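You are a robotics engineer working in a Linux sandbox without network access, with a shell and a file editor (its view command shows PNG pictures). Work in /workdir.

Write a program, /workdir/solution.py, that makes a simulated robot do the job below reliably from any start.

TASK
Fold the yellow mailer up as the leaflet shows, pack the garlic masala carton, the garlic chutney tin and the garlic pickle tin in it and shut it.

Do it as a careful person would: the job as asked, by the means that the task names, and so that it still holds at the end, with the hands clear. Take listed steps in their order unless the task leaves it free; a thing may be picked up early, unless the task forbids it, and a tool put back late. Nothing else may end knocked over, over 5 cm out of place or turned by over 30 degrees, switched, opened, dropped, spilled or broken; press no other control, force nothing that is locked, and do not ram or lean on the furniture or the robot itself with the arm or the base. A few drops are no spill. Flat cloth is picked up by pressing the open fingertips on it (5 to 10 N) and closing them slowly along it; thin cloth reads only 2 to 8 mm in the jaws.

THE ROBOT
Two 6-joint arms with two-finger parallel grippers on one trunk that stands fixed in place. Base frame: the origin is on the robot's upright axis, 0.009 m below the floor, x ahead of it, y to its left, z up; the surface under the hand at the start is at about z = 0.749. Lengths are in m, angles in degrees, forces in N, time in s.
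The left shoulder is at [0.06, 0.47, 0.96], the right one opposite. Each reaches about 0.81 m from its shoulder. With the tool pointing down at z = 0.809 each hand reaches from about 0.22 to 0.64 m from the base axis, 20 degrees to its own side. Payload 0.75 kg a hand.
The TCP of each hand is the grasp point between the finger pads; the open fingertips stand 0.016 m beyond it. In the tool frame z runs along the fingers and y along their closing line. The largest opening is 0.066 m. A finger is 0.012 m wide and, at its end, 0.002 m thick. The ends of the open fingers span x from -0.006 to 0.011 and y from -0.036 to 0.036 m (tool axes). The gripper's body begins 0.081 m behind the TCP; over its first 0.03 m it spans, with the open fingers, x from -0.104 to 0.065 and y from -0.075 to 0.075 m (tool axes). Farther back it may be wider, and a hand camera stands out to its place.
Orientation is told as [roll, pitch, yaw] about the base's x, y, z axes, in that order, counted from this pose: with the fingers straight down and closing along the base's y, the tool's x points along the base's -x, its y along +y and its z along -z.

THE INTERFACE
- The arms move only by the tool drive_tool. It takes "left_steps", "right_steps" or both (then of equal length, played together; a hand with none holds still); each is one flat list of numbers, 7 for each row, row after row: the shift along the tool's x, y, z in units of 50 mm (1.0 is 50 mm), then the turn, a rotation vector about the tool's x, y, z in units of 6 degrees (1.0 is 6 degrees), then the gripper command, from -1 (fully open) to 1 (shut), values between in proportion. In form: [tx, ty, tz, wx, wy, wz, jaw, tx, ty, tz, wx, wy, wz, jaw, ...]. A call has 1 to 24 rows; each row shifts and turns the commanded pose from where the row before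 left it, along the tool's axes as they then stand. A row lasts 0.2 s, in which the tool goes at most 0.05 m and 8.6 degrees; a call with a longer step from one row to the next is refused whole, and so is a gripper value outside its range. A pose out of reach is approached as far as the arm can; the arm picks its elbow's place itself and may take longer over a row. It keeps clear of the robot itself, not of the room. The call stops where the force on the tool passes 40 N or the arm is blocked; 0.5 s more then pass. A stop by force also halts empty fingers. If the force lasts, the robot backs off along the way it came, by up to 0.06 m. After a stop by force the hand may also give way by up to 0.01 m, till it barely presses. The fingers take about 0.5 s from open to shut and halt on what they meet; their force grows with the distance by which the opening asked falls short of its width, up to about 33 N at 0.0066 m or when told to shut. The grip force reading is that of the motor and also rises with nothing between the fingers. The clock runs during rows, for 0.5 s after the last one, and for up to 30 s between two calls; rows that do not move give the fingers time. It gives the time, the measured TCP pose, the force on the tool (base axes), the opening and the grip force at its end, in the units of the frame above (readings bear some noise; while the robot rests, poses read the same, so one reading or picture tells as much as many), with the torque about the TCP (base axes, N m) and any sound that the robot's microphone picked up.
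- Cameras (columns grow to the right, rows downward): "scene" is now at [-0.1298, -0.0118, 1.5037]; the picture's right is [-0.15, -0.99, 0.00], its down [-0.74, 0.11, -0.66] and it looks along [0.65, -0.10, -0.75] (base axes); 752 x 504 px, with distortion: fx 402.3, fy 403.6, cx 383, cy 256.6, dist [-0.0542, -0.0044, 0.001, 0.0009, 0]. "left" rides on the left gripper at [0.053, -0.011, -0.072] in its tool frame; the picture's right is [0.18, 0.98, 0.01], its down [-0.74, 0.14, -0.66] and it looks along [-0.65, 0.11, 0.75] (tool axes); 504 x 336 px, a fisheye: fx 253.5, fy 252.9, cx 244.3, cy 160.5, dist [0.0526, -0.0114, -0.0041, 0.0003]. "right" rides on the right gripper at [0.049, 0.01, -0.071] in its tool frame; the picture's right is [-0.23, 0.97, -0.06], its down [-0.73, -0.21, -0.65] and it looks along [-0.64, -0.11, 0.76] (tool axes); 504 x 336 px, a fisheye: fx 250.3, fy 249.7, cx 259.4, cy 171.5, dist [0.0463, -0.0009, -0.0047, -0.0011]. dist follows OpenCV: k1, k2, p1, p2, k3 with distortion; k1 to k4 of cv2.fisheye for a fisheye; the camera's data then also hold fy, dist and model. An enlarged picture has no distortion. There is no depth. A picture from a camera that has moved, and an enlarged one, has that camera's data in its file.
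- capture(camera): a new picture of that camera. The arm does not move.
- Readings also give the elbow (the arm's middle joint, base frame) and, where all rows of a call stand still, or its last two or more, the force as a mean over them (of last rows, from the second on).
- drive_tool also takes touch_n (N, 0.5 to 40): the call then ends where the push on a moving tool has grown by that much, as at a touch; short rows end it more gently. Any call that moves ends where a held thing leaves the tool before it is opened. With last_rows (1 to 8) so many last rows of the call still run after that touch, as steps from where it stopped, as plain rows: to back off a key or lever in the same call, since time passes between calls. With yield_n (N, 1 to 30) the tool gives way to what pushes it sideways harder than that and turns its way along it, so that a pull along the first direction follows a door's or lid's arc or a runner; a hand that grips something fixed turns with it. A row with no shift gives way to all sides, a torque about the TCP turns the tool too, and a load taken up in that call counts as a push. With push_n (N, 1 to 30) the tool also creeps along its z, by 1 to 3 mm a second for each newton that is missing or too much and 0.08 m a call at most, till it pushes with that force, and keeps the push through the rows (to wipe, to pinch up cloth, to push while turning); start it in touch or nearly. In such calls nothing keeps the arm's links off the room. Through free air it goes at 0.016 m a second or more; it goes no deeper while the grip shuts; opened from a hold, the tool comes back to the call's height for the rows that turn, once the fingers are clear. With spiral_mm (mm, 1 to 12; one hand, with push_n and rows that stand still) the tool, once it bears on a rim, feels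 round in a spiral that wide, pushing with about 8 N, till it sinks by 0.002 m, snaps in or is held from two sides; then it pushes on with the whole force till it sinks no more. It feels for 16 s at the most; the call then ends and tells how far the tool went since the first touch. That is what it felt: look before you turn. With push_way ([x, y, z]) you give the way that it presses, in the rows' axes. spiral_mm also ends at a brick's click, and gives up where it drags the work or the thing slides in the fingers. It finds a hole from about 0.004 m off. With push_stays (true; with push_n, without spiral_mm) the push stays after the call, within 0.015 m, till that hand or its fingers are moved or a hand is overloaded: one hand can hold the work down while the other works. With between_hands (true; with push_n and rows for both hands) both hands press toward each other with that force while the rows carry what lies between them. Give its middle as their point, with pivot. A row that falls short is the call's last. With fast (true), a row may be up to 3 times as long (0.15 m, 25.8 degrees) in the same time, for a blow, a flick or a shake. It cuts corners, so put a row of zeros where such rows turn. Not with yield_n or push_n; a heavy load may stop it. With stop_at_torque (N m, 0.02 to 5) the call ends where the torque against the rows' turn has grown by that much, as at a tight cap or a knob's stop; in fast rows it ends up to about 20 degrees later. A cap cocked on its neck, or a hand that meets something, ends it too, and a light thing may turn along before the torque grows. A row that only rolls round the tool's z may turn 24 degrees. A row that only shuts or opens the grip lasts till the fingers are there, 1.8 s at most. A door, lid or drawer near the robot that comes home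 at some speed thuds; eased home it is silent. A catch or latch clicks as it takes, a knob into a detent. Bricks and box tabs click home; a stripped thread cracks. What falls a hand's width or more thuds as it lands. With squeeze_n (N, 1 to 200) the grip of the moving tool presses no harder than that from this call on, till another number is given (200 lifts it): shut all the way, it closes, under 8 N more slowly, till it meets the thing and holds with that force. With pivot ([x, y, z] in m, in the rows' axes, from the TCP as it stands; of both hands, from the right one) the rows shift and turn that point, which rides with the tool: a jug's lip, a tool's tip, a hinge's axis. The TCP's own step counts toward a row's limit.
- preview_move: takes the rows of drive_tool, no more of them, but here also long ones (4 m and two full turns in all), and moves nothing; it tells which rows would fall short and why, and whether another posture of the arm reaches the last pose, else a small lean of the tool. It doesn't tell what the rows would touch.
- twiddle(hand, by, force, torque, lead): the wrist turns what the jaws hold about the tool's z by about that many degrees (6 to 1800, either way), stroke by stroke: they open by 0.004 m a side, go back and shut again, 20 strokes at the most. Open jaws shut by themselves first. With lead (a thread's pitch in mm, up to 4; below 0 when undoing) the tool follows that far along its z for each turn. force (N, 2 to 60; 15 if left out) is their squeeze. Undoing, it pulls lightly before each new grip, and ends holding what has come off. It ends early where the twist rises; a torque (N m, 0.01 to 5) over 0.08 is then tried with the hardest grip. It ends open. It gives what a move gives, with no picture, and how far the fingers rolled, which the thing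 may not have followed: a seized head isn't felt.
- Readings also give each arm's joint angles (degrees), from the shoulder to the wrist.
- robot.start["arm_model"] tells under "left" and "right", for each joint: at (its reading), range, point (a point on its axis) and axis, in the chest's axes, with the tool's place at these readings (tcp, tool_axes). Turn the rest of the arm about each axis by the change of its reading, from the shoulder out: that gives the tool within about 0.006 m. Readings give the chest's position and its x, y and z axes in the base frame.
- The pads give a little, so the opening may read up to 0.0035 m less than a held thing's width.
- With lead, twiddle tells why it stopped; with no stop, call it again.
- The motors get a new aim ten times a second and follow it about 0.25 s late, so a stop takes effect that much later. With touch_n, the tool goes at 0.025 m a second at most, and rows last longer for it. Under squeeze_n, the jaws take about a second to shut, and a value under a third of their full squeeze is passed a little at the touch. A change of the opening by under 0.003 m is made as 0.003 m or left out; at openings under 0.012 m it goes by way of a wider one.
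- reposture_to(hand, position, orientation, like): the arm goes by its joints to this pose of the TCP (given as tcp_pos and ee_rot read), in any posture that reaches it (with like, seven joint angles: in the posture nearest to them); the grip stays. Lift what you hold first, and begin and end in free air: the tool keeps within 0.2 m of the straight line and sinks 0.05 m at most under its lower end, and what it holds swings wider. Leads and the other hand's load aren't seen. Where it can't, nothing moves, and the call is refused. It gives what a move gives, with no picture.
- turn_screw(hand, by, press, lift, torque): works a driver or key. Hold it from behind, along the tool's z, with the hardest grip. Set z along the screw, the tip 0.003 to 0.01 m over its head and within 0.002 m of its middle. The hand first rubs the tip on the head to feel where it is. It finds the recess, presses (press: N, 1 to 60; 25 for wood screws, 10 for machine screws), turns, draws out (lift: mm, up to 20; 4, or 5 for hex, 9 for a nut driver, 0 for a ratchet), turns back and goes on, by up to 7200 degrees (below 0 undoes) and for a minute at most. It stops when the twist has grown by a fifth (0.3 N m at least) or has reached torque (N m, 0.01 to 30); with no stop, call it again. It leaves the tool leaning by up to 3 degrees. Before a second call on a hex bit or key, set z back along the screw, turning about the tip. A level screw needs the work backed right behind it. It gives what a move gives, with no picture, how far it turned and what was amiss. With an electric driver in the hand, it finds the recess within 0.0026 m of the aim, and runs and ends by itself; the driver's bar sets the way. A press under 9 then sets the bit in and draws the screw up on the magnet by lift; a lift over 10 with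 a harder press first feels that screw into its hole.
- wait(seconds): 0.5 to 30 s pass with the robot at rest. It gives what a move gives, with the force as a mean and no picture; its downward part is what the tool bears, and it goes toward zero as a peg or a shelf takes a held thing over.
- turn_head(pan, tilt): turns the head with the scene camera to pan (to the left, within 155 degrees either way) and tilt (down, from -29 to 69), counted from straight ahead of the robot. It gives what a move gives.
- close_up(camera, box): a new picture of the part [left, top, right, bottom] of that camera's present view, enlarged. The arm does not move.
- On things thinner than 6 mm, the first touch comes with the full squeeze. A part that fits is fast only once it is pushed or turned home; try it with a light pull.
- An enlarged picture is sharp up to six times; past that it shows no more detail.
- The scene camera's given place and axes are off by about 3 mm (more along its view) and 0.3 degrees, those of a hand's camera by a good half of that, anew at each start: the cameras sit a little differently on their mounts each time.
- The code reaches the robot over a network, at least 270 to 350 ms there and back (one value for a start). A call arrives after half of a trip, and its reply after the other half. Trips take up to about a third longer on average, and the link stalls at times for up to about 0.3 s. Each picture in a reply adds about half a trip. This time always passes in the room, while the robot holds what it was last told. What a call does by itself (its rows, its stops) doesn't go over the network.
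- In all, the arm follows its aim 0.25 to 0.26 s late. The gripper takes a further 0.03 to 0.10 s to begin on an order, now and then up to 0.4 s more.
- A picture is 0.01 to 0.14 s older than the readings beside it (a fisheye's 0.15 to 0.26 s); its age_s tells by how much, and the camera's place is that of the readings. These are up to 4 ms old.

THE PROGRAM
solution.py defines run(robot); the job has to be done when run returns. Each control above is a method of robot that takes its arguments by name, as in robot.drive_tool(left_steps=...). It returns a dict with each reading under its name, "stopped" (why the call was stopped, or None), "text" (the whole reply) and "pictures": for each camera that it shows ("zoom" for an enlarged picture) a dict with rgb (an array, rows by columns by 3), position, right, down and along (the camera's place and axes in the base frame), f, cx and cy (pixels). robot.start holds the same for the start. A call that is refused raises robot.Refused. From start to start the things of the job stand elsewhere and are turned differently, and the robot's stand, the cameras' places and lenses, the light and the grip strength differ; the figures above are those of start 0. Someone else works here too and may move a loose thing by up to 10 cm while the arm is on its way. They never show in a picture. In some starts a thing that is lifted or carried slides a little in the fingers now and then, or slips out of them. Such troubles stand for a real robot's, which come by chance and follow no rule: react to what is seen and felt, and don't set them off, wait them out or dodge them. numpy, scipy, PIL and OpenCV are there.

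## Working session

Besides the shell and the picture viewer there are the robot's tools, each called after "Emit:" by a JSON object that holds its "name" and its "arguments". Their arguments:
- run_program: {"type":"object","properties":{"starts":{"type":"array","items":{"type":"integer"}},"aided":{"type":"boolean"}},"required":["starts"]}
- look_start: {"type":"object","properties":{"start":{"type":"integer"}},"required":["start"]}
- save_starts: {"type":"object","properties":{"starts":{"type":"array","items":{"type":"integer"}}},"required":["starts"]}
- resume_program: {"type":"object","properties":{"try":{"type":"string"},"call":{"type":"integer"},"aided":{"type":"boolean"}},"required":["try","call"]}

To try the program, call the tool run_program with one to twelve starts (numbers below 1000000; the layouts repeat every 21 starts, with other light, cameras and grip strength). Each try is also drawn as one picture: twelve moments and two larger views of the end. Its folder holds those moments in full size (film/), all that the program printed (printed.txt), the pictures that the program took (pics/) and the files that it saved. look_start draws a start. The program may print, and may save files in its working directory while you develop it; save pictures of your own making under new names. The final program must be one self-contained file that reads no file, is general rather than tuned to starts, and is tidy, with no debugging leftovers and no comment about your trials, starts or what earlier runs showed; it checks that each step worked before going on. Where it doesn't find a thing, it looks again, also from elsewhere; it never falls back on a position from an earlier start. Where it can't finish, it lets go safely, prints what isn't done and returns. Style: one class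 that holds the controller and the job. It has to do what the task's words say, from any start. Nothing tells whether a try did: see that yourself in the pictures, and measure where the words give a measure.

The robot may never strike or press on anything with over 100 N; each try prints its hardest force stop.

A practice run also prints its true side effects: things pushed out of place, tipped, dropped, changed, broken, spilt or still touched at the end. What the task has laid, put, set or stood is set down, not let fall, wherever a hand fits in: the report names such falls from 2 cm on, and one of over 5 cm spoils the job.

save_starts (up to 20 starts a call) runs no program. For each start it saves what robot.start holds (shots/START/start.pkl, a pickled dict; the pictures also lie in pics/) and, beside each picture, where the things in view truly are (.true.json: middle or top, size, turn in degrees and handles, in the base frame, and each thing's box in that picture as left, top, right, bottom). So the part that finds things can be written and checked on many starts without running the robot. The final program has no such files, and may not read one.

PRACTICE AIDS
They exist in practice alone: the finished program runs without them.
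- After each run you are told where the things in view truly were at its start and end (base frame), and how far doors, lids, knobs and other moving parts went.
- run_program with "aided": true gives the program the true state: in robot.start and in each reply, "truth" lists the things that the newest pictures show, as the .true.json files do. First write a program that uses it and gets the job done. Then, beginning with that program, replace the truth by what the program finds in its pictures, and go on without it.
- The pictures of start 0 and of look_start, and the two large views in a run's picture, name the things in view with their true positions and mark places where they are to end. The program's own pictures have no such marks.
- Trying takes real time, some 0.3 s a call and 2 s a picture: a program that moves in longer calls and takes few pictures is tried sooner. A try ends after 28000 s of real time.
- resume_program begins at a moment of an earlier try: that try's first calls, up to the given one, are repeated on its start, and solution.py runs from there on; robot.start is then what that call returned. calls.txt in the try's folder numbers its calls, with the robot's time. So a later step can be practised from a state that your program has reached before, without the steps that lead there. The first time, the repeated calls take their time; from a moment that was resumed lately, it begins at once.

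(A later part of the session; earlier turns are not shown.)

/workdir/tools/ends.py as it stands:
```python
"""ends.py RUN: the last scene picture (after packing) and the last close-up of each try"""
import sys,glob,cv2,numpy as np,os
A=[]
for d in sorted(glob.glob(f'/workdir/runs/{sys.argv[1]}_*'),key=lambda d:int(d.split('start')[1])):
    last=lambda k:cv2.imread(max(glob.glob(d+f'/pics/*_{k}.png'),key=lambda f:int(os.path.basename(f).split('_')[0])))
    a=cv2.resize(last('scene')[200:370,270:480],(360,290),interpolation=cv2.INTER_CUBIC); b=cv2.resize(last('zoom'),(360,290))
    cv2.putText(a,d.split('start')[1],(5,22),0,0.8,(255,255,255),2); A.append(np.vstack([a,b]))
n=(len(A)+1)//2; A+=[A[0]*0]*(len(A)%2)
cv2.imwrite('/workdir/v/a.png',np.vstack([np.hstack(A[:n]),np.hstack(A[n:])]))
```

Emit:
{"name": "run_program", "arguments": {"starts": [134,135,136,137,143,150], "aided": false}}

```text
start 134: the program ran to its end; ended at 1463 s after 594 calls; force stops 0; side effects: none; picture: runs/103_start134/film.png
truly, at the start (base frame, m): yellow mailer middle [0.343, 0.028, 0.733], turned -64.0 degrees; garlic masala carton middle [0.637, -0.146, 0.742], turned -34.0 degrees; yellow mailer inside top [0.347, 0.03, 0.735], turned -64.0 degrees; garlic chutney tin middle [0.596, -0.352, 0.742], turned -136.0 degrees; garlic pickle tin middle [0.482, 0.329, 0.743], turned 135.0 degrees; yellow mailer left outer wall middle [0.286, 0.145, 0.733], turned to 0.0 degrees (shut 90.0, open 0.0); yellow mailer left back ear middle [0.372, 0.178, 0.733], turned to 0.0 degrees (shut 90.0, open 0.0); yellow mailer left wall top middle [0.271, 0.176, 0.733], turned to 0.0 degrees (shut 90.0, open 0.0); yellow mailer left inner wall middle [0.256,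 0.207, 0.733], turned to 0.0 degrees (shut 90.0, open 0.0); yellow mailer left front ear middle [0.207, 0.098, 0.733], turned to -0.0 degrees (shut 90.0, open 0.0); yellow mailer back wall middle [0.427, 0.069, 0.733], turned to -0.0 degrees (shut 90.0, open 0.0); yellow mailer left lid wing middle [0.462, 0.208, 0.733], turned to 0.0 degrees (shut 90.0, open 0.0); yellow mailer front wall middle [0.26, -0.013, 0.733], turned to 0.0 degrees (shut 90.0, open 0.0); yellow mailer lid middle [0.509, 0.109, 0.733], turned to -0.0 degrees (shut 90.0, open 0.0); yellow mailer right back ear middle [0.479, -0.042, 0.733], turned to 0.0 degrees (shut 90.0, open 0.0); yellow mailer right outer wall middle [0.4, -0.089, 0.733], turned to 0.0 degrees (shut 90.0, open 0.0)
truly, at the end (base frame, m): yellow mailer middle [0.354, -0.001, 0.733], turned -76.0 degrees; garlic pickle tin middle [0.393, -0.024, 0.746], turned 97.0 degrees; yellow mailer right wall top middle [0.377, -0.094, 0.796], turned to 90.5 degrees (shut 90.0, open 0.0); yellow mailer right outer wall middle [0.378, -0.097, 0.765], turned to 89.6 degrees (shut 90.0, open 0.0); yellow mailer right lid wing middle [0.375, -0.086, 0.77], turned to 89.1 degrees (shut 90.0, open 0.0); yellow mailer right inner wall middle [0.376, -0.09, 0.765], turned to 88.9 degrees (shut 90.0, open 0.0); yellow mailer front wall middle [0.294, -0.016, 0.764], turned to 89.4 degrees (shut 90.0, open 0.0); yellow mailer lid middle [0.354, -0.001, 0.794], turned to 91.2 degrees (shut 90.0, open 0.0); yellow mailer tuck flap middle [0.297, -0.015, 0.763], turned to 88.4 degrees (shut 90.0, open 0.0)
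truly, parts that move: yellow mailer left outer wall turns from 90 (shut) to 0 (open) degrees: 0 at the start, -1.6 to 90.4 on the way, 89.6 at the end; yellow mailer left back ear turns from 90 (shut) to 0 (open) degrees: 0 at the start, -21.7 to 134 on the way, 89.5 at the end; yellow mailer left wall top turns from 90 (shut) to 0 (open) degrees: 0 at the start, 0 to 99.1 on the way, 89.7 at the end; yellow mailer left inner wall turns from 90 (shut) to 0 (open) degrees: 0 at the start, -0.2 to 102.4 on the way, 89.6 at the end; yellow mailer left front ear turns from 90 (shut) to 0 (open) degrees: -0 at the start, -12.7 to 135.7 on the way, 89.5 at the end; yellow mailer back wall turns from 90 (shut) to 0 (open) degrees: -0 at the start, -0.2 to 142.1 on the way, 91 at the end; yellow mailer left lid wing turns from 90 (shut) to 0 (open) degrees: 0 at the start, 0 to 145.8 on the way, 89.1 at the end; yellow mailer front wall turns from 90 (shut) to 0 (open) degrees: 0 at the start, 0 to 142.3 on the way, 89.4 at the end

start 135: the program ran to its end; ended at 1511 s after 626 calls; force stops 0; side effects: none; picture: runs/103_start135/film.png
truly, at the start (base frame, m): yellow mailer middle [0.346, 0.134, 0.744], turned -69.0 degrees; garlic masala carton middle [0.477, -0.107, 0.753], turned -150.0 degrees; yellow mailer inside top [0.35, 0.135, 0.745], turned -69.0 degrees; garlic chutney tin middle [0.302, -0.186, 0.752], turned 7.0 degrees; garlic pickle tin middle [0.326, 0.477, 0.755], turned -72.0 degrees; yellow mailer left lid wing middle [0.479, 0.303, 0.744], turned to 0.0 degrees (shut 90.0, open 0.0); yellow mailer left back ear middle [0.388, 0.281, 0.744], turned to 0.0 degrees (shut 90.0, open 0.0); yellow mailer left inner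 wall middle [0.275, 0.319, 0.744], turned to 0.0 degrees (shut 90.0, open 0.0); yellow mailer left wall top middle [0.287, 0.287, 0.744], turned to 0.0 degrees (shut 90.0, open 0.0); yellow mailer left outer wall middle [0.299, 0.255, 0.744], turned to 0.0 degrees (shut 90.0, open 0.0); yellow mailer lid middle [0.518, 0.2, 0.744], turned to -0.0 degrees (shut 90.0, open 0.0); yellow mailer back wall middle [0.433, 0.167, 0.744], turned to -0.0 degrees (shut 90.0, open 0.0); yellow mailer tuck flap middle [0.6, 0.232, 0.744], turned to -0.0 degrees (shut 90.0, open 0.0); yellow mailer right front ear middle [0.305, -0.014, 0.744], turned to -0.0 degrees (shut 90.0, open 0.0); leaflet middle [0.731, 0.274, 0.875], turned -81.0 degrees; yellow mailer right outer wall middle [0.393, 0.012, 0.744], turned to 0.0 degrees (shut 90.0, open 0.0)
truly, at the end (base frame, m): yellow mailer middle [0.341, 0.004, 0.744], turned -75.0 degrees; garlic pickle tin middle [0.385, -0.022, 0.758], turned -126.0 degrees; yellow mailer right wall top middle [0.366, -0.087, 0.807], turned to 88.8 degrees (shut 90.0, open 0.0); yellow mailer right front ear middle [0.333, -0.096, 0.774], turned to 89.5 degrees (shut 90.0, open 0.0); yellow mailer right outer wall middle [0.367, -0.091, 0.775], turned to 89.6 degrees (shut 90.0, open 0.0); yellow mailer right lid wing middle [0.364, -0.08, 0.781], turned to 89.1 degrees (shut 90.0, open 0.0); yellow mailer right inner wall middle [0.365, -0.084, 0.776], turned to 90.5 degrees (shut 90.0, open 0.0); yellow mailer front wall middle [0.281, -0.012, 0.775], turned to 89.4 degrees (shut 90.0, open 0.0); yellow mailer tuck flap middle [0.284, -0.011, 0.774], turned to 88.4 degrees (shut 90.0, open 0.0); yellow mailer lid middle [0.341, 0.005,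 0.804], turned to 91.2 degrees (shut 90.0, open 0.0); yellow mailer back wall middle [0.4, 0.021, 0.775], turned to 91.0 degrees (shut 90.0, open 0.0)
truly, parts that move: yellow mailer left lid wing turns from 90 (shut) to 0 (open) degrees: 0 at the start, 0 to 147.3 on the way, 89.1 at the end; yellow mailer left back ear turns from 90 (shut) to 0 (open) degrees: 0 at the start, -23.2 to 133.7 on the way, 89.5 at the end; yellow mailer left inner wall turns from 90 (shut) to 0 (open) degrees: 0 at the start, -0.1 to 105.2 on the way, 89.4 at the end; yellow mailer left wall top turns from 90 (shut) to 0 (open) degrees: 0 at the start, 0 to 98.9 on the way, 90 at the end; yellow mailer left outer wall turns from 90 (shut) to 0 (open) degrees: 0 at the start, -0.9 to 90.4 on the way, 89.6 at the end; yellow mailer lid turns from 90 (shut) to 0 (open) degrees: -0 at the start, -7.6 to 91.5 on the way, 91.2 at the end; yellow mailer back wall turns from 90 (shut) to 0 (open) degrees: -0 at the start, -0.1 to 144.6 on the way, 91 at the end; yellow mailer tuck flap turns from 90 (shut) to 0 (open) degrees: -0 at the start, -25.9 to 146.5 on the way, 88.4 at the end
Trouble with shutting the lid: the lid does not stay shut.

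start 136: the program ran to its end; ended at 1493 s after 600 calls; force stops 0; side effects: none; picture: runs/103_start136/film.png
truly, at the start (base frame, m): yellow mailer middle [0.289, 0.017, 0.733], turned -85.0 degrees; garlic masala carton middle [0.392, 0.355, 0.741], turned 79.0 degrees; yellow mailer inside top [0.293, 0.017, 0.734], turned -85.0 degrees; garlic chutney tin middle [0.573, -0.201, 0.741], turned -29.0 degrees; garlic pickle tin middle [0.437, -0.209, 0.744], turned -108.0 degrees; yellow mailer right back ear middle [0.392, -0.096, 0.733], turned to 0.0 degrees (shut 90.0, open 0.0); yellow mailer right wall top middle [0.304, -0.147, 0.733], turned to 0.0 degrees (shut 90.0, open 0.0); yellow mailer right outer wall middle [0.301, -0.113, 0.733], turned to 0.0 degrees (shut 90.0, open 0.0); yellow mailer right inner wall middle [0.307, -0.181, 0.733], turned to 0.0 degrees (shut 90.0, open 0.0); yellow mailer right lid wing middle [0.484, -0.076, 0.733], turned to 0.0 degrees (shut 90.0, open 0.0); yellow mailer back wall middle [0.382, 0.026, 0.733], turned to -0.0 degrees (shut 90.0, open 0.0); yellow mailer left outer wall middle [0.277, 0.146, 0.733], turned to 0.0 degrees (shut 90.0, open 0.0); yellow mailer left wall top middle [0.274, 0.181, 0.733], turned to 0.0 degrees (shut 90.0, open 0.0); yellow mailer left back ear middle [0.369, 0.147, 0.733], turned to 0.0 degrees (shut 90.0, open 0.0); yellow mailer right front ear middle [0.209, -0.114, 0.733], turned to -0.0 degrees (shut 90.0, open 0.0); yellow mailer lid middle [0.473, 0.034, 0.733], turned to -0.0 degrees (shut 90.0, open 0.0)
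truly, at the end (base frame, m): yellow mailer middle [0.36, 0.003, 0.733], turned -75.0 degrees; garlic masala carton middle [0.354, 0.039, 0.744], turned 15.0 degrees; garlic chutney tin middle [0.356, -0.031, 0.744], turned 6.0 degrees; garlic pickle tin middle [0.401, -0.02, 0.747], turned -31.0 degrees; yellow mailer right wall top middle [0.384, -0.089, 0.796], turned to 89.1 degrees (shut 90.0, open 0.0); yellow mailer right front ear middle [0.351, -0.098, 0.763], turned to 89.5 degrees (shut 90.0, open 0.0); yellow mailer right outer wall middle [0.385, -0.092, 0.765], turned to 89.6 degrees (shut 90.0, open 0.0); yellow mailer right lid wing middle [0.383, -0.081, 0.77], turned to 89.6 degrees (shut 90.0, open 0.0); yellow mailer right inner wall middle [0.383, -0.085, 0.765], turned to 90.2 degrees (shut 90.0, open 0.0); yellow mailer right back ear middle [0.417, -0.08, 0.763], turned to 89.6 degrees (shut 90.0, open 0.0); yellow mailer front wall middle [0.3, -0.013, 0.764], turned to 89.4 degrees (shut 90.0, open 0.0); yellow mailer tuck flap middle [0.303, -0.012, 0.763], turned to 88.4 degrees (shut 90.0, open 0.0); yellow mailer lid middle [0.36, 0.003, 0.793], turned to 91.2 degrees (shut 90.0, open 0.0)
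truly, parts that move: yellow mailer right back ear turns from 90 (shut) to 0 (open) degrees: 0 at the start, -8 to 134.5 on the way, 89.6 at the end; yellow mailer right wall top turns from 90 (shut) to 0 (open) degrees: 0 at the start, 0 to 97.4 on the way, 89.1 at the end; yellow mailer right outer wall turns from 90 (shut) to 0 (open) degrees: 0 at the start, -0.1 to 90.4 on the way, 89.6 at the end; yellow mailer right inner wall turns from 90 (shut) to 0 (open) degrees: 0 at the start, -0.1 to 102 on the way, 90.2 at the end; yellow mailer right lid wing turns from 90 (shut) to 0 (open) degrees: 0 at the start, -0.9 to 149.8 on the way, 89.6 at the end; yellow mailer back wall turns from 90 (shut) to 0 (open) degrees: -0 at the start, -0 to 143.7 on the way, 91 at the end; yellow mailer left outer wall turns from 90 (shut) to 0 (open) degrees: 0 at the start, -1.8 to 90.4 on the way, 89.6 at the end; yellow mailer left wall top turns from 90 (shut) to 0 (open) degrees: 0 at the start, 0 to 98.4 on the way, 88.9 at the end

start 137: the program ran to its end; ended at 1477 s after 592 calls; force stops 0; side effects: none; picture: runs/103_start137/film.png
truly, at the start (base frame, m): yellow mailer middle [0.335, 0.018, 0.733], turned -54.0 degrees; garlic masala carton middle [0.313, 0.273, 0.742], turned -149.0 degrees; yellow mailer inside top [0.338, 0.021, 0.735], turned -54.0 degrees; garlic chutney tin middle [0.483, -0.38, 0.742], turned -126.0 degrees; garlic pickle tin middle [0.673, -0.208, 0.743], turned -45.0 degrees; yellow mailer left back ear middle [0.336, 0.171, 0.733], turned to 0.0 degrees (shut 90.0, open 0.0); yellow mailer left outer wall middle [0.258, 0.123, 0.733], turned to 0.0 degrees (shut 90.0, open 0.0); yellow mailer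 back wall middle [0.41, 0.074, 0.733], turned to -0.0 degrees (shut 90.0, open 0.0); yellow mailer left wall top middle [0.237, 0.151, 0.733], turned to 0.0 degrees (shut 90.0, open 0.0); yellow mailer right front ear middle [0.334, -0.135, 0.733], turned to -0.0 degrees (shut 90.0, open 0.0); yellow mailer left inner wall middle [0.217, 0.179, 0.733], turned to 0.0 degrees (shut 90.0, open 0.0); yellow mailer left lid wing middle [0.419, 0.217, 0.733], turned to 0.0 degrees (shut 90.0, open 0.0); yellow mailer right inner wall middle [0.453, -0.142, 0.733], turned to 0.0 degrees (shut 90.0, open 0.0); yellow mailer right wall top middle [0.433, -0.114, 0.733], turned to 0.0 degrees (shut 90.0, open 0.0); yellow mailer right outer wall middle [0.412, -0.086, 0.733], turned to 0.0 degrees (shut 90.0, open 0.0); yellow mailer lid middle [0.484, 0.128, 0.733], turned to -0.0 degrees (shut 90.0, open 0.0)
truly, at the end (base frame, m): yellow mailer middle [0.354, -0.001, 0.733], turned -76.0 degrees; garlic masala carton middle [0.35, 0.039, 0.745], turned 14.0 degrees; yellow mailer right wall top middle [0.377, -0.093, 0.796], turned to 89.7 degrees (shut 90.0, open 0.0); yellow mailer right front ear middle [0.344, -0.101, 0.764], turned to 89.5 degrees (shut 90.0, open 0.0); yellow mailer right outer wall middle [0.378, -0.096, 0.765], turned to 89.6 degrees (shut 90.0, open 0.0); yellow mailer right lid wing middle [0.375, -0.085, 0.77], turned to 89.6 degrees (shut 90.0, open 0.0); yellow mailer right inner wall middle [0.376, -0.089, 0.765], turned to 89.6 degrees (shut 90.0, open 0.0); yellow mailer front wall middle [0.294, -0.016, 0.764], turned to 89.3 degrees (shut 90.0, open 0.0); yellow mailer lid middle [0.354, -0.001, 0.794], turned to 91.1 degrees (shut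 90.0, open 0.0); yellow mailer tuck flap middle [0.297, -0.015, 0.763], turned to 88.5 degrees (shut 90.0, open 0.0); yellow mailer back wall middle [0.413, 0.014, 0.765], turned to 91.1 degrees (shut 90.0, open 0.0)
truly, parts that move: yellow mailer left back ear turns from 90 (shut) to 0 (open) degrees: 0 at the start, -22.8 to 135.1 on the way, 89.5 at the end; yellow mailer left outer wall turns from 90 (shut) to 0 (open) degrees: 0 at the start, -3.2 to 90.4 on the way, 89.6 at the end; yellow mailer back wall turns from 90 (shut) to 0 (open) degrees: -0 at the start, -0.3 to 143.6 on the way, 91.1 at the end; yellow mailer left wall top turns from 90 (shut) to 0 (open) degrees: 0 at the start, 0 to 95.5 on the way, 89.3 at the end; yellow mailer right front ear turns from 90 (shut) to 0 (open) degrees: -0 at the start, -22.2 to 135.1 on the way, 89.5 at the end; yellow mailer left inner wall turns from 90 (shut) to 0 (open) degrees: 0 at the start, -0.1 to 101.5 on the way, 90 at the end; yellow mailer left lid wing turns from 90 (shut) to 0 (open) degrees: 0 at the start, 0 to 148 on the way, 89.1 at the end; yellow mailer right inner wall turns from 90 (shut) to 0 (open) degrees: 0 at the start, -0.2 to 102 on the way, 89.6 at the end

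start 143: the program ran to its end; ended at 1538 s after 654 calls; force stops 0; side effects: none; picture: runs/103_start143/film.png
truly, at the start (base frame, m): yellow mailer middle [0.25, -0.004, 0.732], turned -72.0 degrees; garlic masala carton middle [0.499, 0.284, 0.741], turned 53.0 degrees; yellow mailer inside top [0.254, -0.003, 0.733], turned -72.0 degrees; garlic chutney tin middle [0.539, -0.244, 0.741], turned 1.0 degrees; garlic pickle tin middle [0.416, -0.357, 0.742], turned -157.0 degrees; yellow mailer left back ear middle [0.301, 0.14, 0.732], turned to 0.0 degrees (shut 90.0, open 0.0); yellow mailer back wall middle [0.339, 0.024, 0.732], turned to -0.0 degrees (shut 90.0, open 0.0); yellow mailer left lid wing middle [0.394, 0.157, 0.732], turned to 0.0 degrees (shut 90.0, open 0.0); yellow mailer lid middle [0.426, 0.052, 0.732], turned to -0.0 degrees (shut 90.0, open 0.0); yellow mailer left outer wall middle [0.211, 0.12, 0.732], turned to 0.0 degrees (shut 90.0, open 0.0); yellow mailer left wall top middle [0.201, 0.153, 0.732], turned to 0.0 degrees (shut 90.0, open 0.0); yellow mailer right inner wall middle [0.311, -0.194, 0.732], turned to 0.0 degrees (shut 90.0, open 0.0); yellow mailer left inner wall middle [0.19, 0.186, 0.732], turned to 0.0 degrees (shut 90.0, open 0.0); yellow mailer tuck flap middle [0.51, 0.078, 0.732], turned to -0.0 degrees (shut 90.0, open 0.0); yellow mailer right wall top middle [0.3, -0.161, 0.732], turned to 0.0 degrees (shut 90.0, open 0.0); yellow mailer right back ear middle [0.375, -0.093, 0.732], turned to 0.0 degrees (shut 90.0, open 0.0)
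truly, at the end (base frame, m): yellow mailer middle [0.349, -0.008, 0.732], turned -76.0 degrees; garlic masala carton middle [0.345, 0.029, 0.744], turned 15.0 degrees; garlic chutney tin middle [0.34, -0.047, 0.744], turned 92.0 degrees; yellow mailer right wall top middle [0.372, -0.101, 0.795], turned to 88.1 degrees (shut 90.0, open 0.0); yellow mailer right front ear middle [0.339, -0.109, 0.763], turned to 89.5 degrees (shut 90.0, open 0.0); yellow mailer right outer wall middle [0.373, -0.104, 0.764], turned to 89.6 degrees (shut 90.0, open 0.0); yellow mailer right lid wing middle [0.37, -0.093, 0.769], turned to 89.8 degrees (shut 90.0, open 0.0); yellow mailer right inner wall middle [0.371, -0.097, 0.764], turned to 91.2 degrees (shut 90.0, open 0.0); yellow mailer lid middle [0.349, -0.008, 0.793], turned to 91.0 degrees (shut 90.0, open 0.0); yellow mailer front wall middle [0.289, -0.024, 0.763], turned to 89.2 degrees (shut 90.0, open 0.0); yellow mailer tuck flap middle [0.292, -0.023, 0.762], turned to 88.6 degrees (shut 90.0, open 0.0)
truly, parts that move: yellow mailer left back ear turns from 90 (shut) to 0 (open) degrees: 0 at the start, -22.3 to 134.5 on the way, 89.5 at the end; yellow mailer back wall turns from 90 (shut) to 0 (open) degrees: -0 at the start, -0 to 144.1 on the way, 91.2 at the end; yellow mailer left lid wing turns from 90 (shut) to 0 (open) degrees: 0 at the start, 0 to 147.6 on the way, 89.1 at the end; yellow mailer lid turns from 90 (shut) to 0 (open) degrees: -0 at the start, -8.2 to 91 on the way, 91 at the end; yellow mailer left outer wall turns from 90 (shut) to 0 (open) degrees: 0 at the start, -1.2 to 90.4 on the way, 89.6 at the end; yellow mailer left wall top turns from 90 (shut) to 0 (open) degrees: 0 at the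 start, 0 to 99.4 on the way, 88 at the end; yellow mailer right inner wall turns from 90 (shut) to 0 (open) degrees: 0 at the start, -0.1 to 103.5 on the way, 91.2 at the end; yellow mailer left inner wall turns from 90 (shut) to 0 (open) degrees: 0 at the start, 0 to 100.6 on the way, 91.4 at the end

start 150: the program ran to its end; ended at 1521 s after 626 calls; force stops 0; side effects: none; picture: runs/103_start150/film.png
truly, at the start (base frame, m): yellow mailer middle [0.341, 0.027, 0.741], turned -94.0 degrees; garlic masala carton middle [0.335, 0.349, 0.75], turned -116.0 degrees; yellow mailer inside top [0.345, 0.027, 0.743], turned -94.0 degrees; garlic chutney tin middle [0.393, -0.288, 0.749], turned -113.0 degrees; garlic pickle tin middle [0.505, -0.345, 0.751], turned 167.0 degrees; yellow mailer right inner wall middle [0.328, -0.171, 0.741], turned to 0.0 degrees (shut 90.0, open 0.0); yellow mailer right wall top middle [0.33, -0.137, 0.741], turned to 0.0 degrees (shut 90.0, open 0.0); yellow mailer right outer wall middle [0.332, -0.102, 0.741], turned to 0.0 degrees (shut 90.0, open 0.0); yellow mailer right back ear middle [0.424, -0.101, 0.741], turned to 0.0 degrees (shut 90.0, open 0.0); yellow mailer right front ear middle [0.241, -0.089, 0.741], turned to -0.0 degrees (shut 90.0, open 0.0); yellow mailer right lid wing middle [0.519, -0.096, 0.741], turned to 0.0 degrees (shut 90.0, open 0.0); yellow mailer front wall middle [0.249, 0.034, 0.741], turned to 0.0 degrees (shut 90.0, open 0.0); yellow mailer back wall middle [0.434, 0.021, 0.741], turned to -0.0 degrees (shut 90.0, open 0.0); yellow mailer left front ear middle [0.258, 0.156, 0.741], turned to -0.0 degrees (shut 90.0, open 0.0); yellow mailer left outer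 wall middle [0.35, 0.157, 0.741], turned to 0.0 degrees (shut 90.0, open 0.0); yellow mailer left wall top middle [0.353, 0.192, 0.741], turned to 0.0 degrees (shut 90.0, open 0.0)
truly, at the end (base frame, m): yellow mailer middle [0.353, 0.0, 0.741], turned -75.0 degrees; garlic masala carton middle [0.35, 0.039, 0.753], turned -166.0 degrees; garlic pickle tin middle [0.391, -0.027, 0.754], turned -108.0 degrees; yellow mailer right wall top middle [0.378, -0.093, 0.804], turned to 90.0 degrees (shut 90.0, open 0.0); yellow mailer right front ear middle [0.344, -0.101, 0.772], turned to 89.5 degrees (shut 90.0, open 0.0); yellow mailer right outer wall middle [0.378, -0.096, 0.773], turned to 89.6 degrees (shut 90.0, open 0.0); yellow mailer right lid wing middle [0.376, -0.085, 0.779], turned to 89.3 degrees (shut 90.0, open 0.0); yellow mailer right inner wall middle [0.377, -0.089, 0.773], turned to 89.4 degrees (shut 90.0, open 0.0); yellow mailer right back ear middle [0.41, -0.084, 0.771], turned to 89.6 degrees (shut 90.0, open 0.0); yellow mailer front wall middle [0.293, -0.016, 0.773], turned to 89.4 degrees (shut 90.0, open 0.0); yellow mailer tuck flap middle [0.296, -0.015, 0.772], turned to 88.4 degrees (shut 90.0, open 0.0); yellow mailer lid middle [0.354, 0.0, 0.802], turned to 91.2 degrees (shut 90.0, open 0.0)
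truly, parts that move: yellow mailer right inner wall turns from 90 (shut) to 0 (open) degrees: 0 at the start, -0.1 to 101.1 on the way, 89.4 at the end; yellow mailer right wall top turns from 90 (shut) to 0 (open) degrees: 0 at the start, -0.1 to 99 on the way, 90 at the end; yellow mailer right outer wall turns from 90 (shut) to 0 (open) degrees: 0 at the start, -2.5 to 90.4 on the way, 89.6 at the end; yellow mailer right back ear turns from 90 (shut) to 0 (open) degrees: 0 at the start, -2.5 to 135.4 on the way, 89.6 at the end; yellow mailer right front ear turns from 90 (shut) to 0 (open) degrees: -0 at the start, -23.5 to 135.2 on the way, 89.5 at the end; yellow mailer right lid wing turns from 90 (shut) to 0 (open) degrees: 0 at the start, 0 to 149.3 on the way, 89.3 at the end; yellow mailer front wall turns from 90 (shut) to 0 (open) degrees: 0 at the start, 0 to 143.3 on the way, 89.4 at the end; yellow mailer back wall turns from 90 (shut) to 0 (open) degrees: -0 at the start, -0 to 143.1 on the way, 91 at the end
```

```bash
cd /workdir && python tools/ends.py 103 && for s in 134 135 136 137 143 150; do echo "== $s"; cat runs/103_start$s/printed.txt; done
```

```text
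== 134
== 135
Trouble with shutting the lid: the lid does not stay shut.
== 136
== 137
== 143
== 150
```

Emit:
{"name": "run_program", "arguments": {"starts": [147,148,149,151,152,154], "aided": false}}

```text
start 147: the program ran to its end; ended at 1480 s after 597 calls; force stops 0; side effects: none; picture: runs/104_start147/film.png
truly, at the start (base frame, m): yellow mailer middle [0.385, -0.125, 0.751], turned -104.0 degrees; garlic masala carton middle [0.431, -0.356, 0.758], turned 136.0 degrees; yellow mailer inside top [0.388, -0.126, 0.752], turned -104.0 degrees; garlic chutney tin middle [0.655, 0.153, 0.759], turned -22.0 degrees; garlic pickle tin middle [0.251, -0.498, 0.761], turned -156.0 degrees; yellow mailer left front ear middle [0.326, 0.017, 0.751], turned to -0.0 degrees (shut 90.0, open 0.0); yellow mailer left outer wall middle [0.417, 0.001, 0.751], turned to 0.0 degrees (shut 90.0, open 0.0); yellow mailer left wall top middle [0.425, 0.035, 0.751], turned to 0.0 degrees (shut 90.0, open 0.0); yellow mailer left inner wall middle [0.434, 0.068, 0.751], turned to 0.0 degrees (shut 90.0, open 0.0); yellow mailer front wall middle [0.295, -0.102, 0.751], turned to 0.0 degrees (shut 90.0, open 0.0); yellow mailer left back ear middle [0.504, -0.029, 0.751], turned to 0.0 degrees (shut 90.0, open 0.0); yellow mailer right inner wall middle [0.335, -0.318, 0.751], turned to 0.0 degrees (shut 90.0, open 0.0); yellow mailer right wall top middle [0.344, -0.284, 0.751], turned to 0.0 degrees (shut 90.0, open 0.0); yellow mailer back wall middle [0.475, -0.148, 0.751], turned to -0.0 degrees (shut 90.0, open 0.0); yellow mailer right back ear middle [0.443, -0.266, 0.751], turned to 0.0 degrees (shut 90.0, open 0.0); yellow mailer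 right outer wall middle [0.352, -0.251, 0.751], turned to 0.0 degrees (shut 90.0, open 0.0)
truly, at the end (base frame, m): yellow mailer middle [0.356, 0.0, 0.751], turned -75.0 degrees; garlic masala carton middle [0.353, 0.033, 0.761], turned -166.0 degrees; garlic chutney tin middle [0.349, -0.039, 0.762], turned -2.0 degrees; yellow mailer right wall top middle [0.38, -0.092, 0.814], turned to 89.7 degrees (shut 90.0, open 0.0); yellow mailer right front ear middle [0.347, -0.101, 0.781], turned to 89.5 degrees (shut 90.0, open 0.0); yellow mailer right outer wall middle [0.381, -0.095, 0.782], turned to 89.6 degrees (shut 90.0, open 0.0); yellow mailer right lid wing middle [0.379, -0.084, 0.789], turned to 90.6 degrees (shut 90.0, open 0.0); yellow mailer right inner wall middle [0.379, -0.088, 0.783], turned to 89.6 degrees (shut 90.0, open 0.0); yellow mailer front wall middle [0.297, -0.016, 0.782], turned to 89.4 degrees (shut 90.0, open 0.0); yellow mailer tuck flap middle [0.3, -0.015, 0.782], turned to 89.0 degrees (shut 90.0, open 0.0); yellow mailer lid middle [0.357, 0.0, 0.812], turned to 90.6 degrees (shut 90.0, open 0.0); yellow mailer back wall middle [0.415, 0.015, 0.782], turned to 90.9 degrees (shut 90.0, open 0.0)
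truly, parts that move: yellow mailer left front ear turns from 90 (shut) to 0 (open) degrees: -0 at the start, -23.1 to 136.1 on the way, 89.5 at the end; yellow mailer left outer wall turns from 90 (shut) to 0 (open) degrees: 0 at the start, -0.3 to 90.4 on the way, 89.6 at the end; yellow mailer left wall top turns from 90 (shut) to 0 (open) degrees: 0 at the start, 0 to 99.3 on the way, 90 at the end; yellow mailer left inner wall turns from 90 (shut) to 0 (open) degrees: 0 at the start, -0.2 to 102.8 on the way, 89.4 at the end; yellow mailer front wall turns from 90 (shut) to 0 (open) degrees: 0 at the start, 0 to 144.9 on the way, 89.4 at the end; yellow mailer left back ear turns from 90 (shut) to 0 (open) degrees: 0 at the start, -6.1 to 134.7 on the way, 89.5 at the end; yellow mailer right inner wall turns from 90 (shut) to 0 (open) degrees: 0 at the start, 0 to 100.8 on the way, 89.6 at the end; yellow mailer right wall top turns from 90 (shut) to 0 (open) degrees: 0 at the start, 0 to 98.5 on the way, 89.7 at the end

start 148: the program ran to its end; ended at 1477 s after 595 calls; force stops 0; side effects: none; picture: runs/104_start148/film.png
truly, at the start (base frame, m): yellow mailer middle [0.33, -0.029, 0.733], turned -88.0 degrees; garlic masala carton middle [0.367, -0.367, 0.741], turned 66.0 degrees; yellow mailer inside top [0.334, -0.029, 0.735], turned -88.0 degrees; garlic chutney tin middle [0.464, 0.24, 0.741], turned -104.0 degrees; garlic pickle tin middle [0.583, -0.153, 0.744], turned -82.0 degrees; yellow mailer right wall top middle [0.335, -0.194, 0.733], turned to 0.0 degrees (shut 90.0, open 0.0); yellow mailer right outer wall middle [0.334, -0.159, 0.733], turned to 0.0 degrees (shut 90.0, open 0.0); yellow mailer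 right inner wall middle [0.336, -0.228, 0.733], turned to 0.0 degrees (shut 90.0, open 0.0); yellow mailer right back ear middle [0.426, -0.149, 0.733], turned to 0.0 degrees (shut 90.0, open 0.0); yellow mailer left outer wall middle [0.326, 0.101, 0.733], turned to 0.0 degrees (shut 90.0, open 0.0); yellow mailer left wall top middle [0.325, 0.136, 0.733], turned to 0.0 degrees (shut 90.0, open 0.0); yellow mailer left back ear middle [0.418, 0.096, 0.733], turned to 0.0 degrees (shut 90.0, open 0.0); yellow mailer right front ear middle [0.242, -0.154, 0.733], turned to -0.0 degrees (shut 90.0, open 0.0); yellow mailer left inner wall middle [0.324, 0.17, 0.733], turned to 0.0 degrees (shut 90.0, open 0.0); yellow mailer right lid wing middle [0.519, -0.134, 0.733], turned to 0.0 degrees (shut 90.0, open 0.0); yellow mailer left front ear middle [0.235, 0.091, 0.733], turned to -0.0 degrees (shut 90.0, open 0.0)
truly, at the end (base frame, m): yellow mailer middle [0.359, -0.01, 0.733], turned -75.0 degrees; garlic masala carton middle [0.356, 0.02, 0.744], turned -166.0 degrees; garlic chutney tin middle [0.351, -0.048, 0.744], turned -179.0 degrees; yellow mailer right wall top middle [0.383, -0.102, 0.796], turned to 89.5 degrees (shut 90.0, open 0.0); yellow mailer right front ear middle [0.35, -0.111, 0.764], turned to 89.5 degrees (shut 90.0, open 0.0); yellow mailer right outer wall middle [0.384, -0.105, 0.765], turned to 89.6 degrees (shut 90.0, open 0.0); yellow mailer right lid wing middle [0.382, -0.094, 0.771], turned to 89.3 degrees (shut 90.0, open 0.0); yellow mailer right inner wall middle [0.382, -0.098, 0.765], turned to 89.8 degrees (shut 90.0, open 0.0); yellow mailer front wall middle [0.299, -0.026, 0.765], turned to 89.4 degrees (shut 90.0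, open 0.0); yellow mailer lid middle [0.359, -0.01, 0.794], turned to 91.2 degrees (shut 90.0, open 0.0); yellow mailer tuck flap middle [0.302, -0.025, 0.764], turned to 88.4 degrees (shut 90.0, open 0.0); yellow mailer back wall middle [0.418, 0.006, 0.765], turned to 91.0 degrees (shut 90.0, open 0.0)
truly, parts that move: yellow mailer right wall top turns from 90 (shut) to 0 (open) degrees: 0 at the start, 0 to 98.1 on the way, 89.5 at the end; yellow mailer right outer wall turns from 90 (shut) to 0 (open) degrees: 0 at the start, -0.4 to 90.4 on the way, 89.6 at the end; yellow mailer right inner wall turns from 90 (shut) to 0 (open) degrees: 0 at the start, 0 to 97.1 on the way, 89.8 at the end; yellow mailer right back ear turns from 90 (shut) to 0 (open) degrees: 0 at the start, -22.3 to 134 on the way, 89.5 at the end; yellow mailer left outer wall turns from 90 (shut) to 0 (open) degrees: 0 at the start, -0.6 to 90.4 on the way, 89.6 at the end; yellow mailer left wall top turns from 90 (shut) to 0 (open) degrees: 0 at the start, 0 to 97.2 on the way, 91.6 at the end; yellow mailer left back ear turns from 90 (shut) to 0 (open) degrees: 0 at the start, -2.5 to 134.6 on the way, 89.6 at the end; yellow mailer right front ear turns from 90 (shut) to 0 (open) degrees: -0 at the start, -14.8 to 136 on the way, 89.5 at the end

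start 149: the program ran to its end; ended at 1507 s after 598 calls; force stops 0; side effects: none; picture: runs/104_start149/film.png
truly, at the start (base frame, m): yellow mailer middle [0.255, 0.016, 0.733], turned -85.0 degrees; garlic masala carton middle [0.487, -0.255, 0.741], turned 176.0 degrees; yellow mailer inside top [0.259, 0.017, 0.734], turned -85.0 degrees; garlic chutney tin middle [0.466, -0.175, 0.741], turned 60.0 degrees; garlic pickle tin middle [0.539, 0.352, 0.744], turned 174.0 degrees; yellow mailer left back ear middle [0.336, 0.146, 0.733], turned to 0.0 degrees (shut 90.0, open 0.0); yellow mailer left outer wall middle [0.244, 0.146, 0.733], turned to 0.0 degrees (shut 90.0, open 0.0); yellow mailer left wall top middle [0.241, 0.181, 0.733], turned to 0.0 degrees (shut 90.0, open 0.0); yellow mailer right inner wall middle [0.272, -0.182, 0.733], turned to 0.0 degrees (shut 90.0, open 0.0); yellow mailer right back ear middle [0.356, -0.098, 0.733], turned to 0.0 degrees (shut 90.0, open 0.0); yellow mailer left lid wing middle [0.43, 0.142, 0.733], turned to 0.0 degrees (shut 90.0, open 0.0); yellow mailer back wall middle [0.348, 0.024, 0.733], turned to -0.0 degrees (shut 90.0, open 0.0); yellow mailer right wall top middle [0.269, -0.148, 0.733], turned to 0.0 degrees (shut 90.0, open 0.0); yellow mailer left inner wall middle [0.238, 0.215, 0.733], turned to 0.0 degrees (shut 90.0, open 0.0); yellow mailer right outer wall middle [0.266, -0.113, 0.733], turned to 0.0 degrees (shut 90.0, open 0.0); yellow mailer right lid wing middle [0.449, -0.078, 0.733], turned to 0.0 degrees (shut 90.0, open 0.0)
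truly, at the end (base frame, m): yellow mailer middle [0.36, 0.0, 0.733], turned -74.0 degrees; garlic pickle tin middle [0.399, -0.025, 0.747], turned 129.0 degrees; yellow mailer right wall top middle [0.386, -0.092, 0.796], turned to 91.1 degrees (shut 90.0, open 0.0); yellow mailer right outer wall middle [0.387, -0.095, 0.765], turned to 89.6 degrees (shut 90.0, open 0.0); yellow mailer right lid wing middle [0.384, -0.084, 0.77], turned to 89.1 degrees (shut 90.0, open 0.0); yellow mailer right inner wall middle [0.385, -0.088, 0.765], turned to 88.3 degrees (shut 90.0, open 0.0); yellow mailer front wall middle [0.3, -0.017, 0.764], turned to 89.4 degrees (shut 90.0, open 0.0); yellow mailer tuck flap middle [0.303, -0.016, 0.763], turned to 88.4 degrees (shut 90.0, open 0.0); yellow mailer lid middle [0.36, 0.0, 0.794], turned to 91.2 degrees (shut 90.0, open 0.0)
truly, parts that move: yellow mailer left back ear turns from 90 (shut) to 0 (open) degrees: 0 at the start, -21.7 to 134.1 on the way, 89.5 at the end; yellow mailer left outer wall turns from 90 (shut) to 0 (open) degrees: 0 at the start, -0.9 to 90.4 on the way, 89.6 at the end; yellow mailer left wall top turns from 90 (shut) to 0 (open) degrees: 0 at the start, -0.1 to 95.6 on the way, 86.9 at the end; yellow mailer right inner wall turns from 90 (shut) to 0 (open) degrees: 0 at the start, -0.2 to 100.8 on the way, 88.3 at the end; yellow mailer right back ear turns from 90 (shut) to 0 (open) degrees: 0 at the start, -2.4 to 134.6 on the way, 89.5 at the end; yellow mailer left lid wing turns from 90 (shut) to 0 (open) degrees: 0 at the start, 0 to 148.6 on the way, 89.1 at the end; yellow mailer back wall turns from 90 (shut) to 0 (open) degrees: -0 at the start, -0 to 142.8 on the way, 91 at the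 end; yellow mailer right wall top turns from 90 (shut) to 0 (open) degrees: 0 at the start, -0.1 to 98.1 on the way, 91.1 at the end

start 151: the program ran to its end; ended at 1434 s after 587 calls; force stops 0; side effects: none; picture: runs/104_start151/film.png
truly, at the start (base frame, m): yellow mailer middle [0.304, 0.143, 0.736], turned -79.0 degrees; garlic masala carton middle [0.401, -0.194, 0.744], turned -89.0 degrees; yellow mailer inside top [0.308, 0.144, 0.737], turned -79.0 degrees; garlic chutney tin middle [0.572, -0.171, 0.745], turned 99.0 degrees; garlic pickle tin middle [0.368, 0.451, 0.747], turned -88.0 degrees; yellow mailer left lid wing middle [0.465, 0.288, 0.736], turned to 0.0 degrees (shut 90.0, open 0.0); yellow mailer right inner wall middle [0.344, -0.052, 0.736], turned to 0.0 degrees (shut 90.0, open 0.0); yellow mailer right wall top middle [0.337, -0.019, 0.736], turned to 0.0 degrees (shut 90.0, open 0.0); yellow mailer right outer wall middle [0.33, 0.015, 0.736], turned to 0.0 degrees (shut 90.0, open 0.0); yellow mailer left back ear middle [0.37, 0.281, 0.736], turned to 0.0 degrees (shut 90.0, open 0.0); yellow mailer right front ear middle [0.239, 0.005, 0.736], turned to -0.0 degrees (shut 90.0, open 0.0); yellow mailer right back ear middle [0.418, 0.041, 0.736], turned to 0.0 degrees (shut 90.0, open 0.0); yellow mailer lid middle [0.485, 0.179, 0.736], turned to -0.0 degrees (shut 90.0, open 0.0); yellow mailer tuck flap middle [0.571, 0.196, 0.736], turned to -0.0 degrees (shut 90.0, open 0.0); yellow mailer left wall top middle [0.272, 0.305, 0.736], turned to 0.0 degrees (shut 90.0, open 0.0); yellow mailer left inner wall middle [0.265, 0.338, 0.736], turned to 0.0 degrees (shut 90.0, open 0.0)
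truly, at the end (base frame, m): yellow mailer middle [0.347, 0.0, 0.736], turned -77.0 degrees; garlic pickle tin middle [0.388, -0.027, 0.75], turned -124.0 degrees; yellow mailer right wall top middle [0.368, -0.093, 0.799], turned to 89.6 degrees (shut 90.0, open 0.0); yellow mailer right front ear middle [0.334, -0.1, 0.766], turned to 89.5 degrees (shut 90.0, open 0.0); yellow mailer right outer wall middle [0.368, -0.096, 0.768], turned to 89.6 degrees (shut 90.0, open 0.0); yellow mailer right lid wing middle [0.366, -0.085, 0.773], turned to 89.1 degrees (shut 90.0, open 0.0); yellow mailer right inner wall middle [0.367, -0.089, 0.768], turned to 89.7 degrees (shut 90.0, open 0.0); yellow mailer lid middle [0.347, 0.0, 0.797], turned to 91.2 degrees (shut 90.0, open 0.0); yellow mailer front wall middle [0.286, -0.014, 0.767], turned to 89.4 degrees (shut 90.0, open 0.0); yellow mailer tuck flap middle [0.289, -0.013, 0.766], turned to 88.4 degrees (shut 90.0, open 0.0); yellow mailer back wall middle [0.406, 0.013, 0.768], turned to 91.0 degrees (shut 90.0, open 0.0)
truly, parts that move: yellow mailer left lid wing turns from 90 (shut) to 0 (open) degrees: 0 at the start, 0 to 148.9 on the way, 89.1 at the end; yellow mailer right inner wall turns from 90 (shut) to 0 (open) degrees: 0 at the start, -0.1 to 100.2 on the way, 89.7 at the end; yellow mailer right wall top turns from 90 (shut) to 0 (open) degrees: 0 at the start, -0.1 to 98 on the way, 89.6 at the end; yellow mailer right outer wall turns from 90 (shut) to 0 (open) degrees: 0 at the start, -0.4 to 90.4 on the way, 89.6 at the end; yellow mailer left back ear turns from 90 (shut) to 0 (open) degrees: 0 at the start, -22.8 to 134.4 on the way, 89.5 at the end; yellow mailer right front ear turns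 from 90 (shut) to 0 (open) degrees: -0 at the start, -20.9 to 135.7 on the way, 89.5 at the end; yellow mailer right back ear turns from 90 (shut) to 0 (open) degrees: 0 at the start, -15.7 to 134.9 on the way, 89.5 at the end; yellow mailer lid turns from 90 (shut) to 0 (open) degrees: -0 at the start, -10.1 to 91.5 on the way, 91.2 at the end

start 152: the program ran to its end; ended at 1455 s after 596 calls; force stops 0; side effects: none; picture: runs/104_start152/film.png
truly, at the start (base frame, m): yellow mailer middle [0.316, -0.103, 0.733], turned -108.0 degrees; garlic masala carton middle [0.422, -0.447, 0.741], turned -122.0 degrees; yellow mailer inside top [0.32, -0.105, 0.734], turned -108.0 degrees; garlic chutney tin middle [0.625, 0.207, 0.742], turned -135.0 degrees; garlic pickle tin middle [0.241, -0.396, 0.743], turned 140.0 degrees; yellow mailer left front ear middle [0.267, 0.041, 0.733], turned to -0.0 degrees (shut 90.0, open 0.0); yellow mailer left outer wall middle [0.356, 0.02, 0.733], turned to 0.0 degrees (shut 90.0, open 0.0); yellow mailer front wall middle [0.228, -0.075, 0.733], turned to 0.0 degrees (shut 90.0, open 0.0); yellow mailer left wall top middle [0.367, 0.053, 0.733], turned to 0.0 degrees (shut 90.0, open 0.0); yellow mailer left inner wall middle [0.378, 0.086, 0.733], turned to 0.0 degrees (shut 90.0, open 0.0); yellow mailer left back ear middle [0.441, -0.015, 0.733], turned to 0.0 degrees (shut 90.0, open 0.0); yellow mailer back wall middle [0.405, -0.132, 0.733], turned to -0.0 degrees (shut 90.0, open 0.0); yellow mailer right lid wing middle [0.459, -0.266, 0.733], turned to 0.0 degrees (shut 90.0, open 0.0); yellow mailer right back ear middle [0.366, -0.248, 0.733], turned to 0.0 degrees (shut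 90.0, open 0.0); yellow mailer right front ear middle [0.192, -0.192, 0.733], turned to -0.0 degrees (shut 90.0, open 0.0); yellow mailer right outer wall middle [0.277, -0.227, 0.733], turned to 0.0 degrees (shut 90.0, open 0.0)
truly, at the end (base frame, m): yellow mailer middle [0.366, 0.0, 0.733], turned -75.0 degrees; garlic chutney tin middle [0.354, -0.038, 0.745], turned -128.0 degrees; yellow mailer right wall top middle [0.391, -0.092, 0.796], turned to 88.0 degrees (shut 90.0, open 0.0); yellow mailer right front ear middle [0.357, -0.101, 0.763], turned to 89.5 degrees (shut 90.0, open 0.0); yellow mailer right outer wall middle [0.391, -0.095, 0.765], turned to 89.6 degrees (shut 90.0, open 0.0); yellow mailer right lid wing middle [0.389, -0.085, 0.77], turned to 89.1 degrees (shut 90.0, open 0.0); yellow mailer right inner wall middle [0.39, -0.089, 0.765], turned to 91.3 degrees (shut 90.0, open 0.0); yellow mailer front wall middle [0.306, -0.016, 0.764], turned to 89.4 degrees (shut 90.0, open 0.0); yellow mailer tuck flap middle [0.309, -0.015, 0.763], turned to 88.3 degrees (shut 90.0, open 0.0); yellow mailer lid middle [0.367, 0.0, 0.794], turned to 91.3 degrees (shut 90.0, open 0.0)
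truly, parts that move: yellow mailer left front ear turns from 90 (shut) to 0 (open) degrees: -0 at the start, -20.8 to 134.9 on the way, 89.5 at the end; yellow mailer left outer wall turns from 90 (shut) to 0 (open) degrees: 0 at the start, -1.4 to 90.4 on the way, 89.6 at the end; yellow mailer front wall turns from 90 (shut) to 0 (open) degrees: 0 at the start, 0 to 142.7 on the way, 89.4 at the end; yellow mailer left wall top turns from 90 (shut) to 0 (open) degrees: 0 at the start, -0.1 to 98.6 on the way, 90.8 at the end; yellow mailer left inner wall turns from 90 (shut) to 0 (open) degrees: 0 at the start, -0.1 to 102.6 on the way, 88.6 at the end; yellow mailer left back ear turns from 90 (shut) to 0 (open) degrees: 0 at the start, -1.7 to 134.6 on the way, 89.5 at the end; yellow mailer back wall turns from 90 (shut) to 0 (open) degrees: -0 at the start, -0.2 to 142.5 on the way, 90.9 at the end; yellow mailer right lid wing turns from 90 (shut) to 0 (open) degrees: 0 at the start, 0 to 148.4 on the way, 89.1 at the end

start 154: the program ran to its end; ended at 1502 s after 592 calls; force stops 0; side effects: none; picture: runs/104_start154/film.png
truly, at the start (base frame, m): yellow mailer middle [0.293, 0.086, 0.745], turned -92.0 degrees; garlic masala carton middle [0.432, -0.348, 0.753], turned -95.0 degrees; yellow mailer inside top [0.297, 0.086, 0.746], turned -92.0 degrees; garlic chutney tin middle [0.511, -0.147, 0.754], turned -148.0 degrees; garlic pickle tin middle [0.346, 0.41, 0.756], turned 104.0 degrees; yellow mailer left back ear middle [0.39, 0.205, 0.745], turned to 0.0 degrees (shut 90.0, open 0.0); yellow mailer right inner wall middle [0.285, -0.113, 0.745], turned to 0.0 degrees (shut 90.0, open 0.0); yellow mailer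 right wall top middle [0.286, -0.078, 0.745], turned to 0.0 degrees (shut 90.0, open 0.0); yellow mailer left lid wing middle [0.483, 0.189, 0.745], turned to 0.0 degrees (shut 90.0, open 0.0); yellow mailer right outer wall middle [0.288, -0.044, 0.745], turned to 0.0 degrees (shut 90.0, open 0.0); yellow mailer right back ear middle [0.38, -0.04, 0.745], turned to 0.0 degrees (shut 90.0, open 0.0); yellow mailer left outer wall middle [0.299, 0.216, 0.745], turned to 0.0 degrees (shut 90.0, open 0.0); yellow mailer back wall middle [0.386, 0.082, 0.745], turned to -0.0 degrees (shut 90.0, open 0.0); yellow mailer left wall top middle [0.3, 0.251, 0.745], turned to 0.0 degrees (shut 90.0, open 0.0); yellow mailer lid middle [0.478, 0.078, 0.745], turned to -0.0 degrees (shut 90.0, open 0.0); yellow mailer left inner wall middle [0.302, 0.285, 0.745], turned to 0.0 degrees (shut 90.0, open 0.0)
truly, at the end (base frame, m): yellow mailer middle [0.369, -0.005, 0.745], turned -75.0 degrees; garlic chutney tin middle [0.357, -0.037, 0.757], turned -43.0 degrees; garlic pickle tin middle [0.408, -0.028, 0.759], turned 70.0 degrees; yellow mailer right wall top middle [0.394, -0.096, 0.808], turned to 88.7 degrees (shut 90.0, open 0.0); yellow mailer right front ear middle [0.361, -0.105, 0.775], turned to 89.5 degrees (shut 90.0, open 0.0); yellow mailer right outer wall middle [0.395, -0.1, 0.776], turned to 89.6 degrees (shut 90.0, open 0.0); yellow mailer right lid wing middle [0.392, -0.088, 0.782], turned to 90.2 degrees (shut 90.0, open 0.0); yellow mailer right inner wall middle [0.393, -0.093, 0.777], turned to 90.6 degrees (shut 90.0, open 0.0); yellow mailer front wall middle [0.309, -0.021, 0.776], turned to 89.3 degrees (shut 90.0, open 0.0); yellow mailer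 tuck flap middle [0.312, -0.02, 0.775], turned to 88.5 degrees (shut 90.0, open 0.0); yellow mailer lid middle [0.369, -0.005, 0.805], turned to 91.1 degrees (shut 90.0, open 0.0)
truly, parts that move: yellow mailer left back ear turns from 90 (shut) to 0 (open) degrees: 0 at the start, -22.4 to 134.2 on the way, 89.5 at the end; yellow mailer right inner wall turns from 90 (shut) to 0 (open) degrees: 0 at the start, -0.2 to 102.1 on the way, 90.6 at the end; yellow mailer right wall top turns from 90 (shut) to 0 (open) degrees: 0 at the start, 0 to 98.9 on the way, 88.7 at the end; yellow mailer left lid wing turns from 90 (shut) to 0 (open) degrees: 0 at the start, 0 to 148.1 on the way, 89.1 at the end; yellow mailer right outer wall turns from 90 (shut) to 0 (open) degrees: 0 at the start, -1.9 to 90.4 on the way, 89.6 at the end; yellow mailer right back ear turns from 90 (shut) to 0 (open) degrees: 0 at the start, -5.8 to 135.3 on the way, 89.5 at the end; yellow mailer left outer wall turns from 90 (shut) to 0 (open) degrees: 0 at the start, -0.1 to 90.4 on the way, 89.6 at the end; yellow mailer back wall turns from 90 (shut) to 0 (open) degrees: -0 at the start, -0 to 143.3 on the way, 91.1 at the end
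```

```bash
cd /workdir && export OMP_NUM_THREADS=1 && python tools/ends.py 103 && cp v/a.png v/ends103.png && python tools/ends.py 104 && cp v/a.png v/ends104.png && for d in runs/103_* runs/104_*; do echo "== $d: $(cat $d/printed.txt) $(cmp $d/solution.py solution.py && echo same)"; done
```

```text
== runs/103_start134:  same
== runs/103_start135: Trouble with shutting the lid: the lid does not stay shut. same
== runs/103_start136:  same
== runs/103_start137:  same
== runs/103_start143:  same
== runs/103_start150:  same
== runs/104_start147:  same
== runs/104_start148:  same
== runs/104_start149:  same
== runs/104_start151:  same
== runs/104_start152:  same
== runs/104_start154:  same
```

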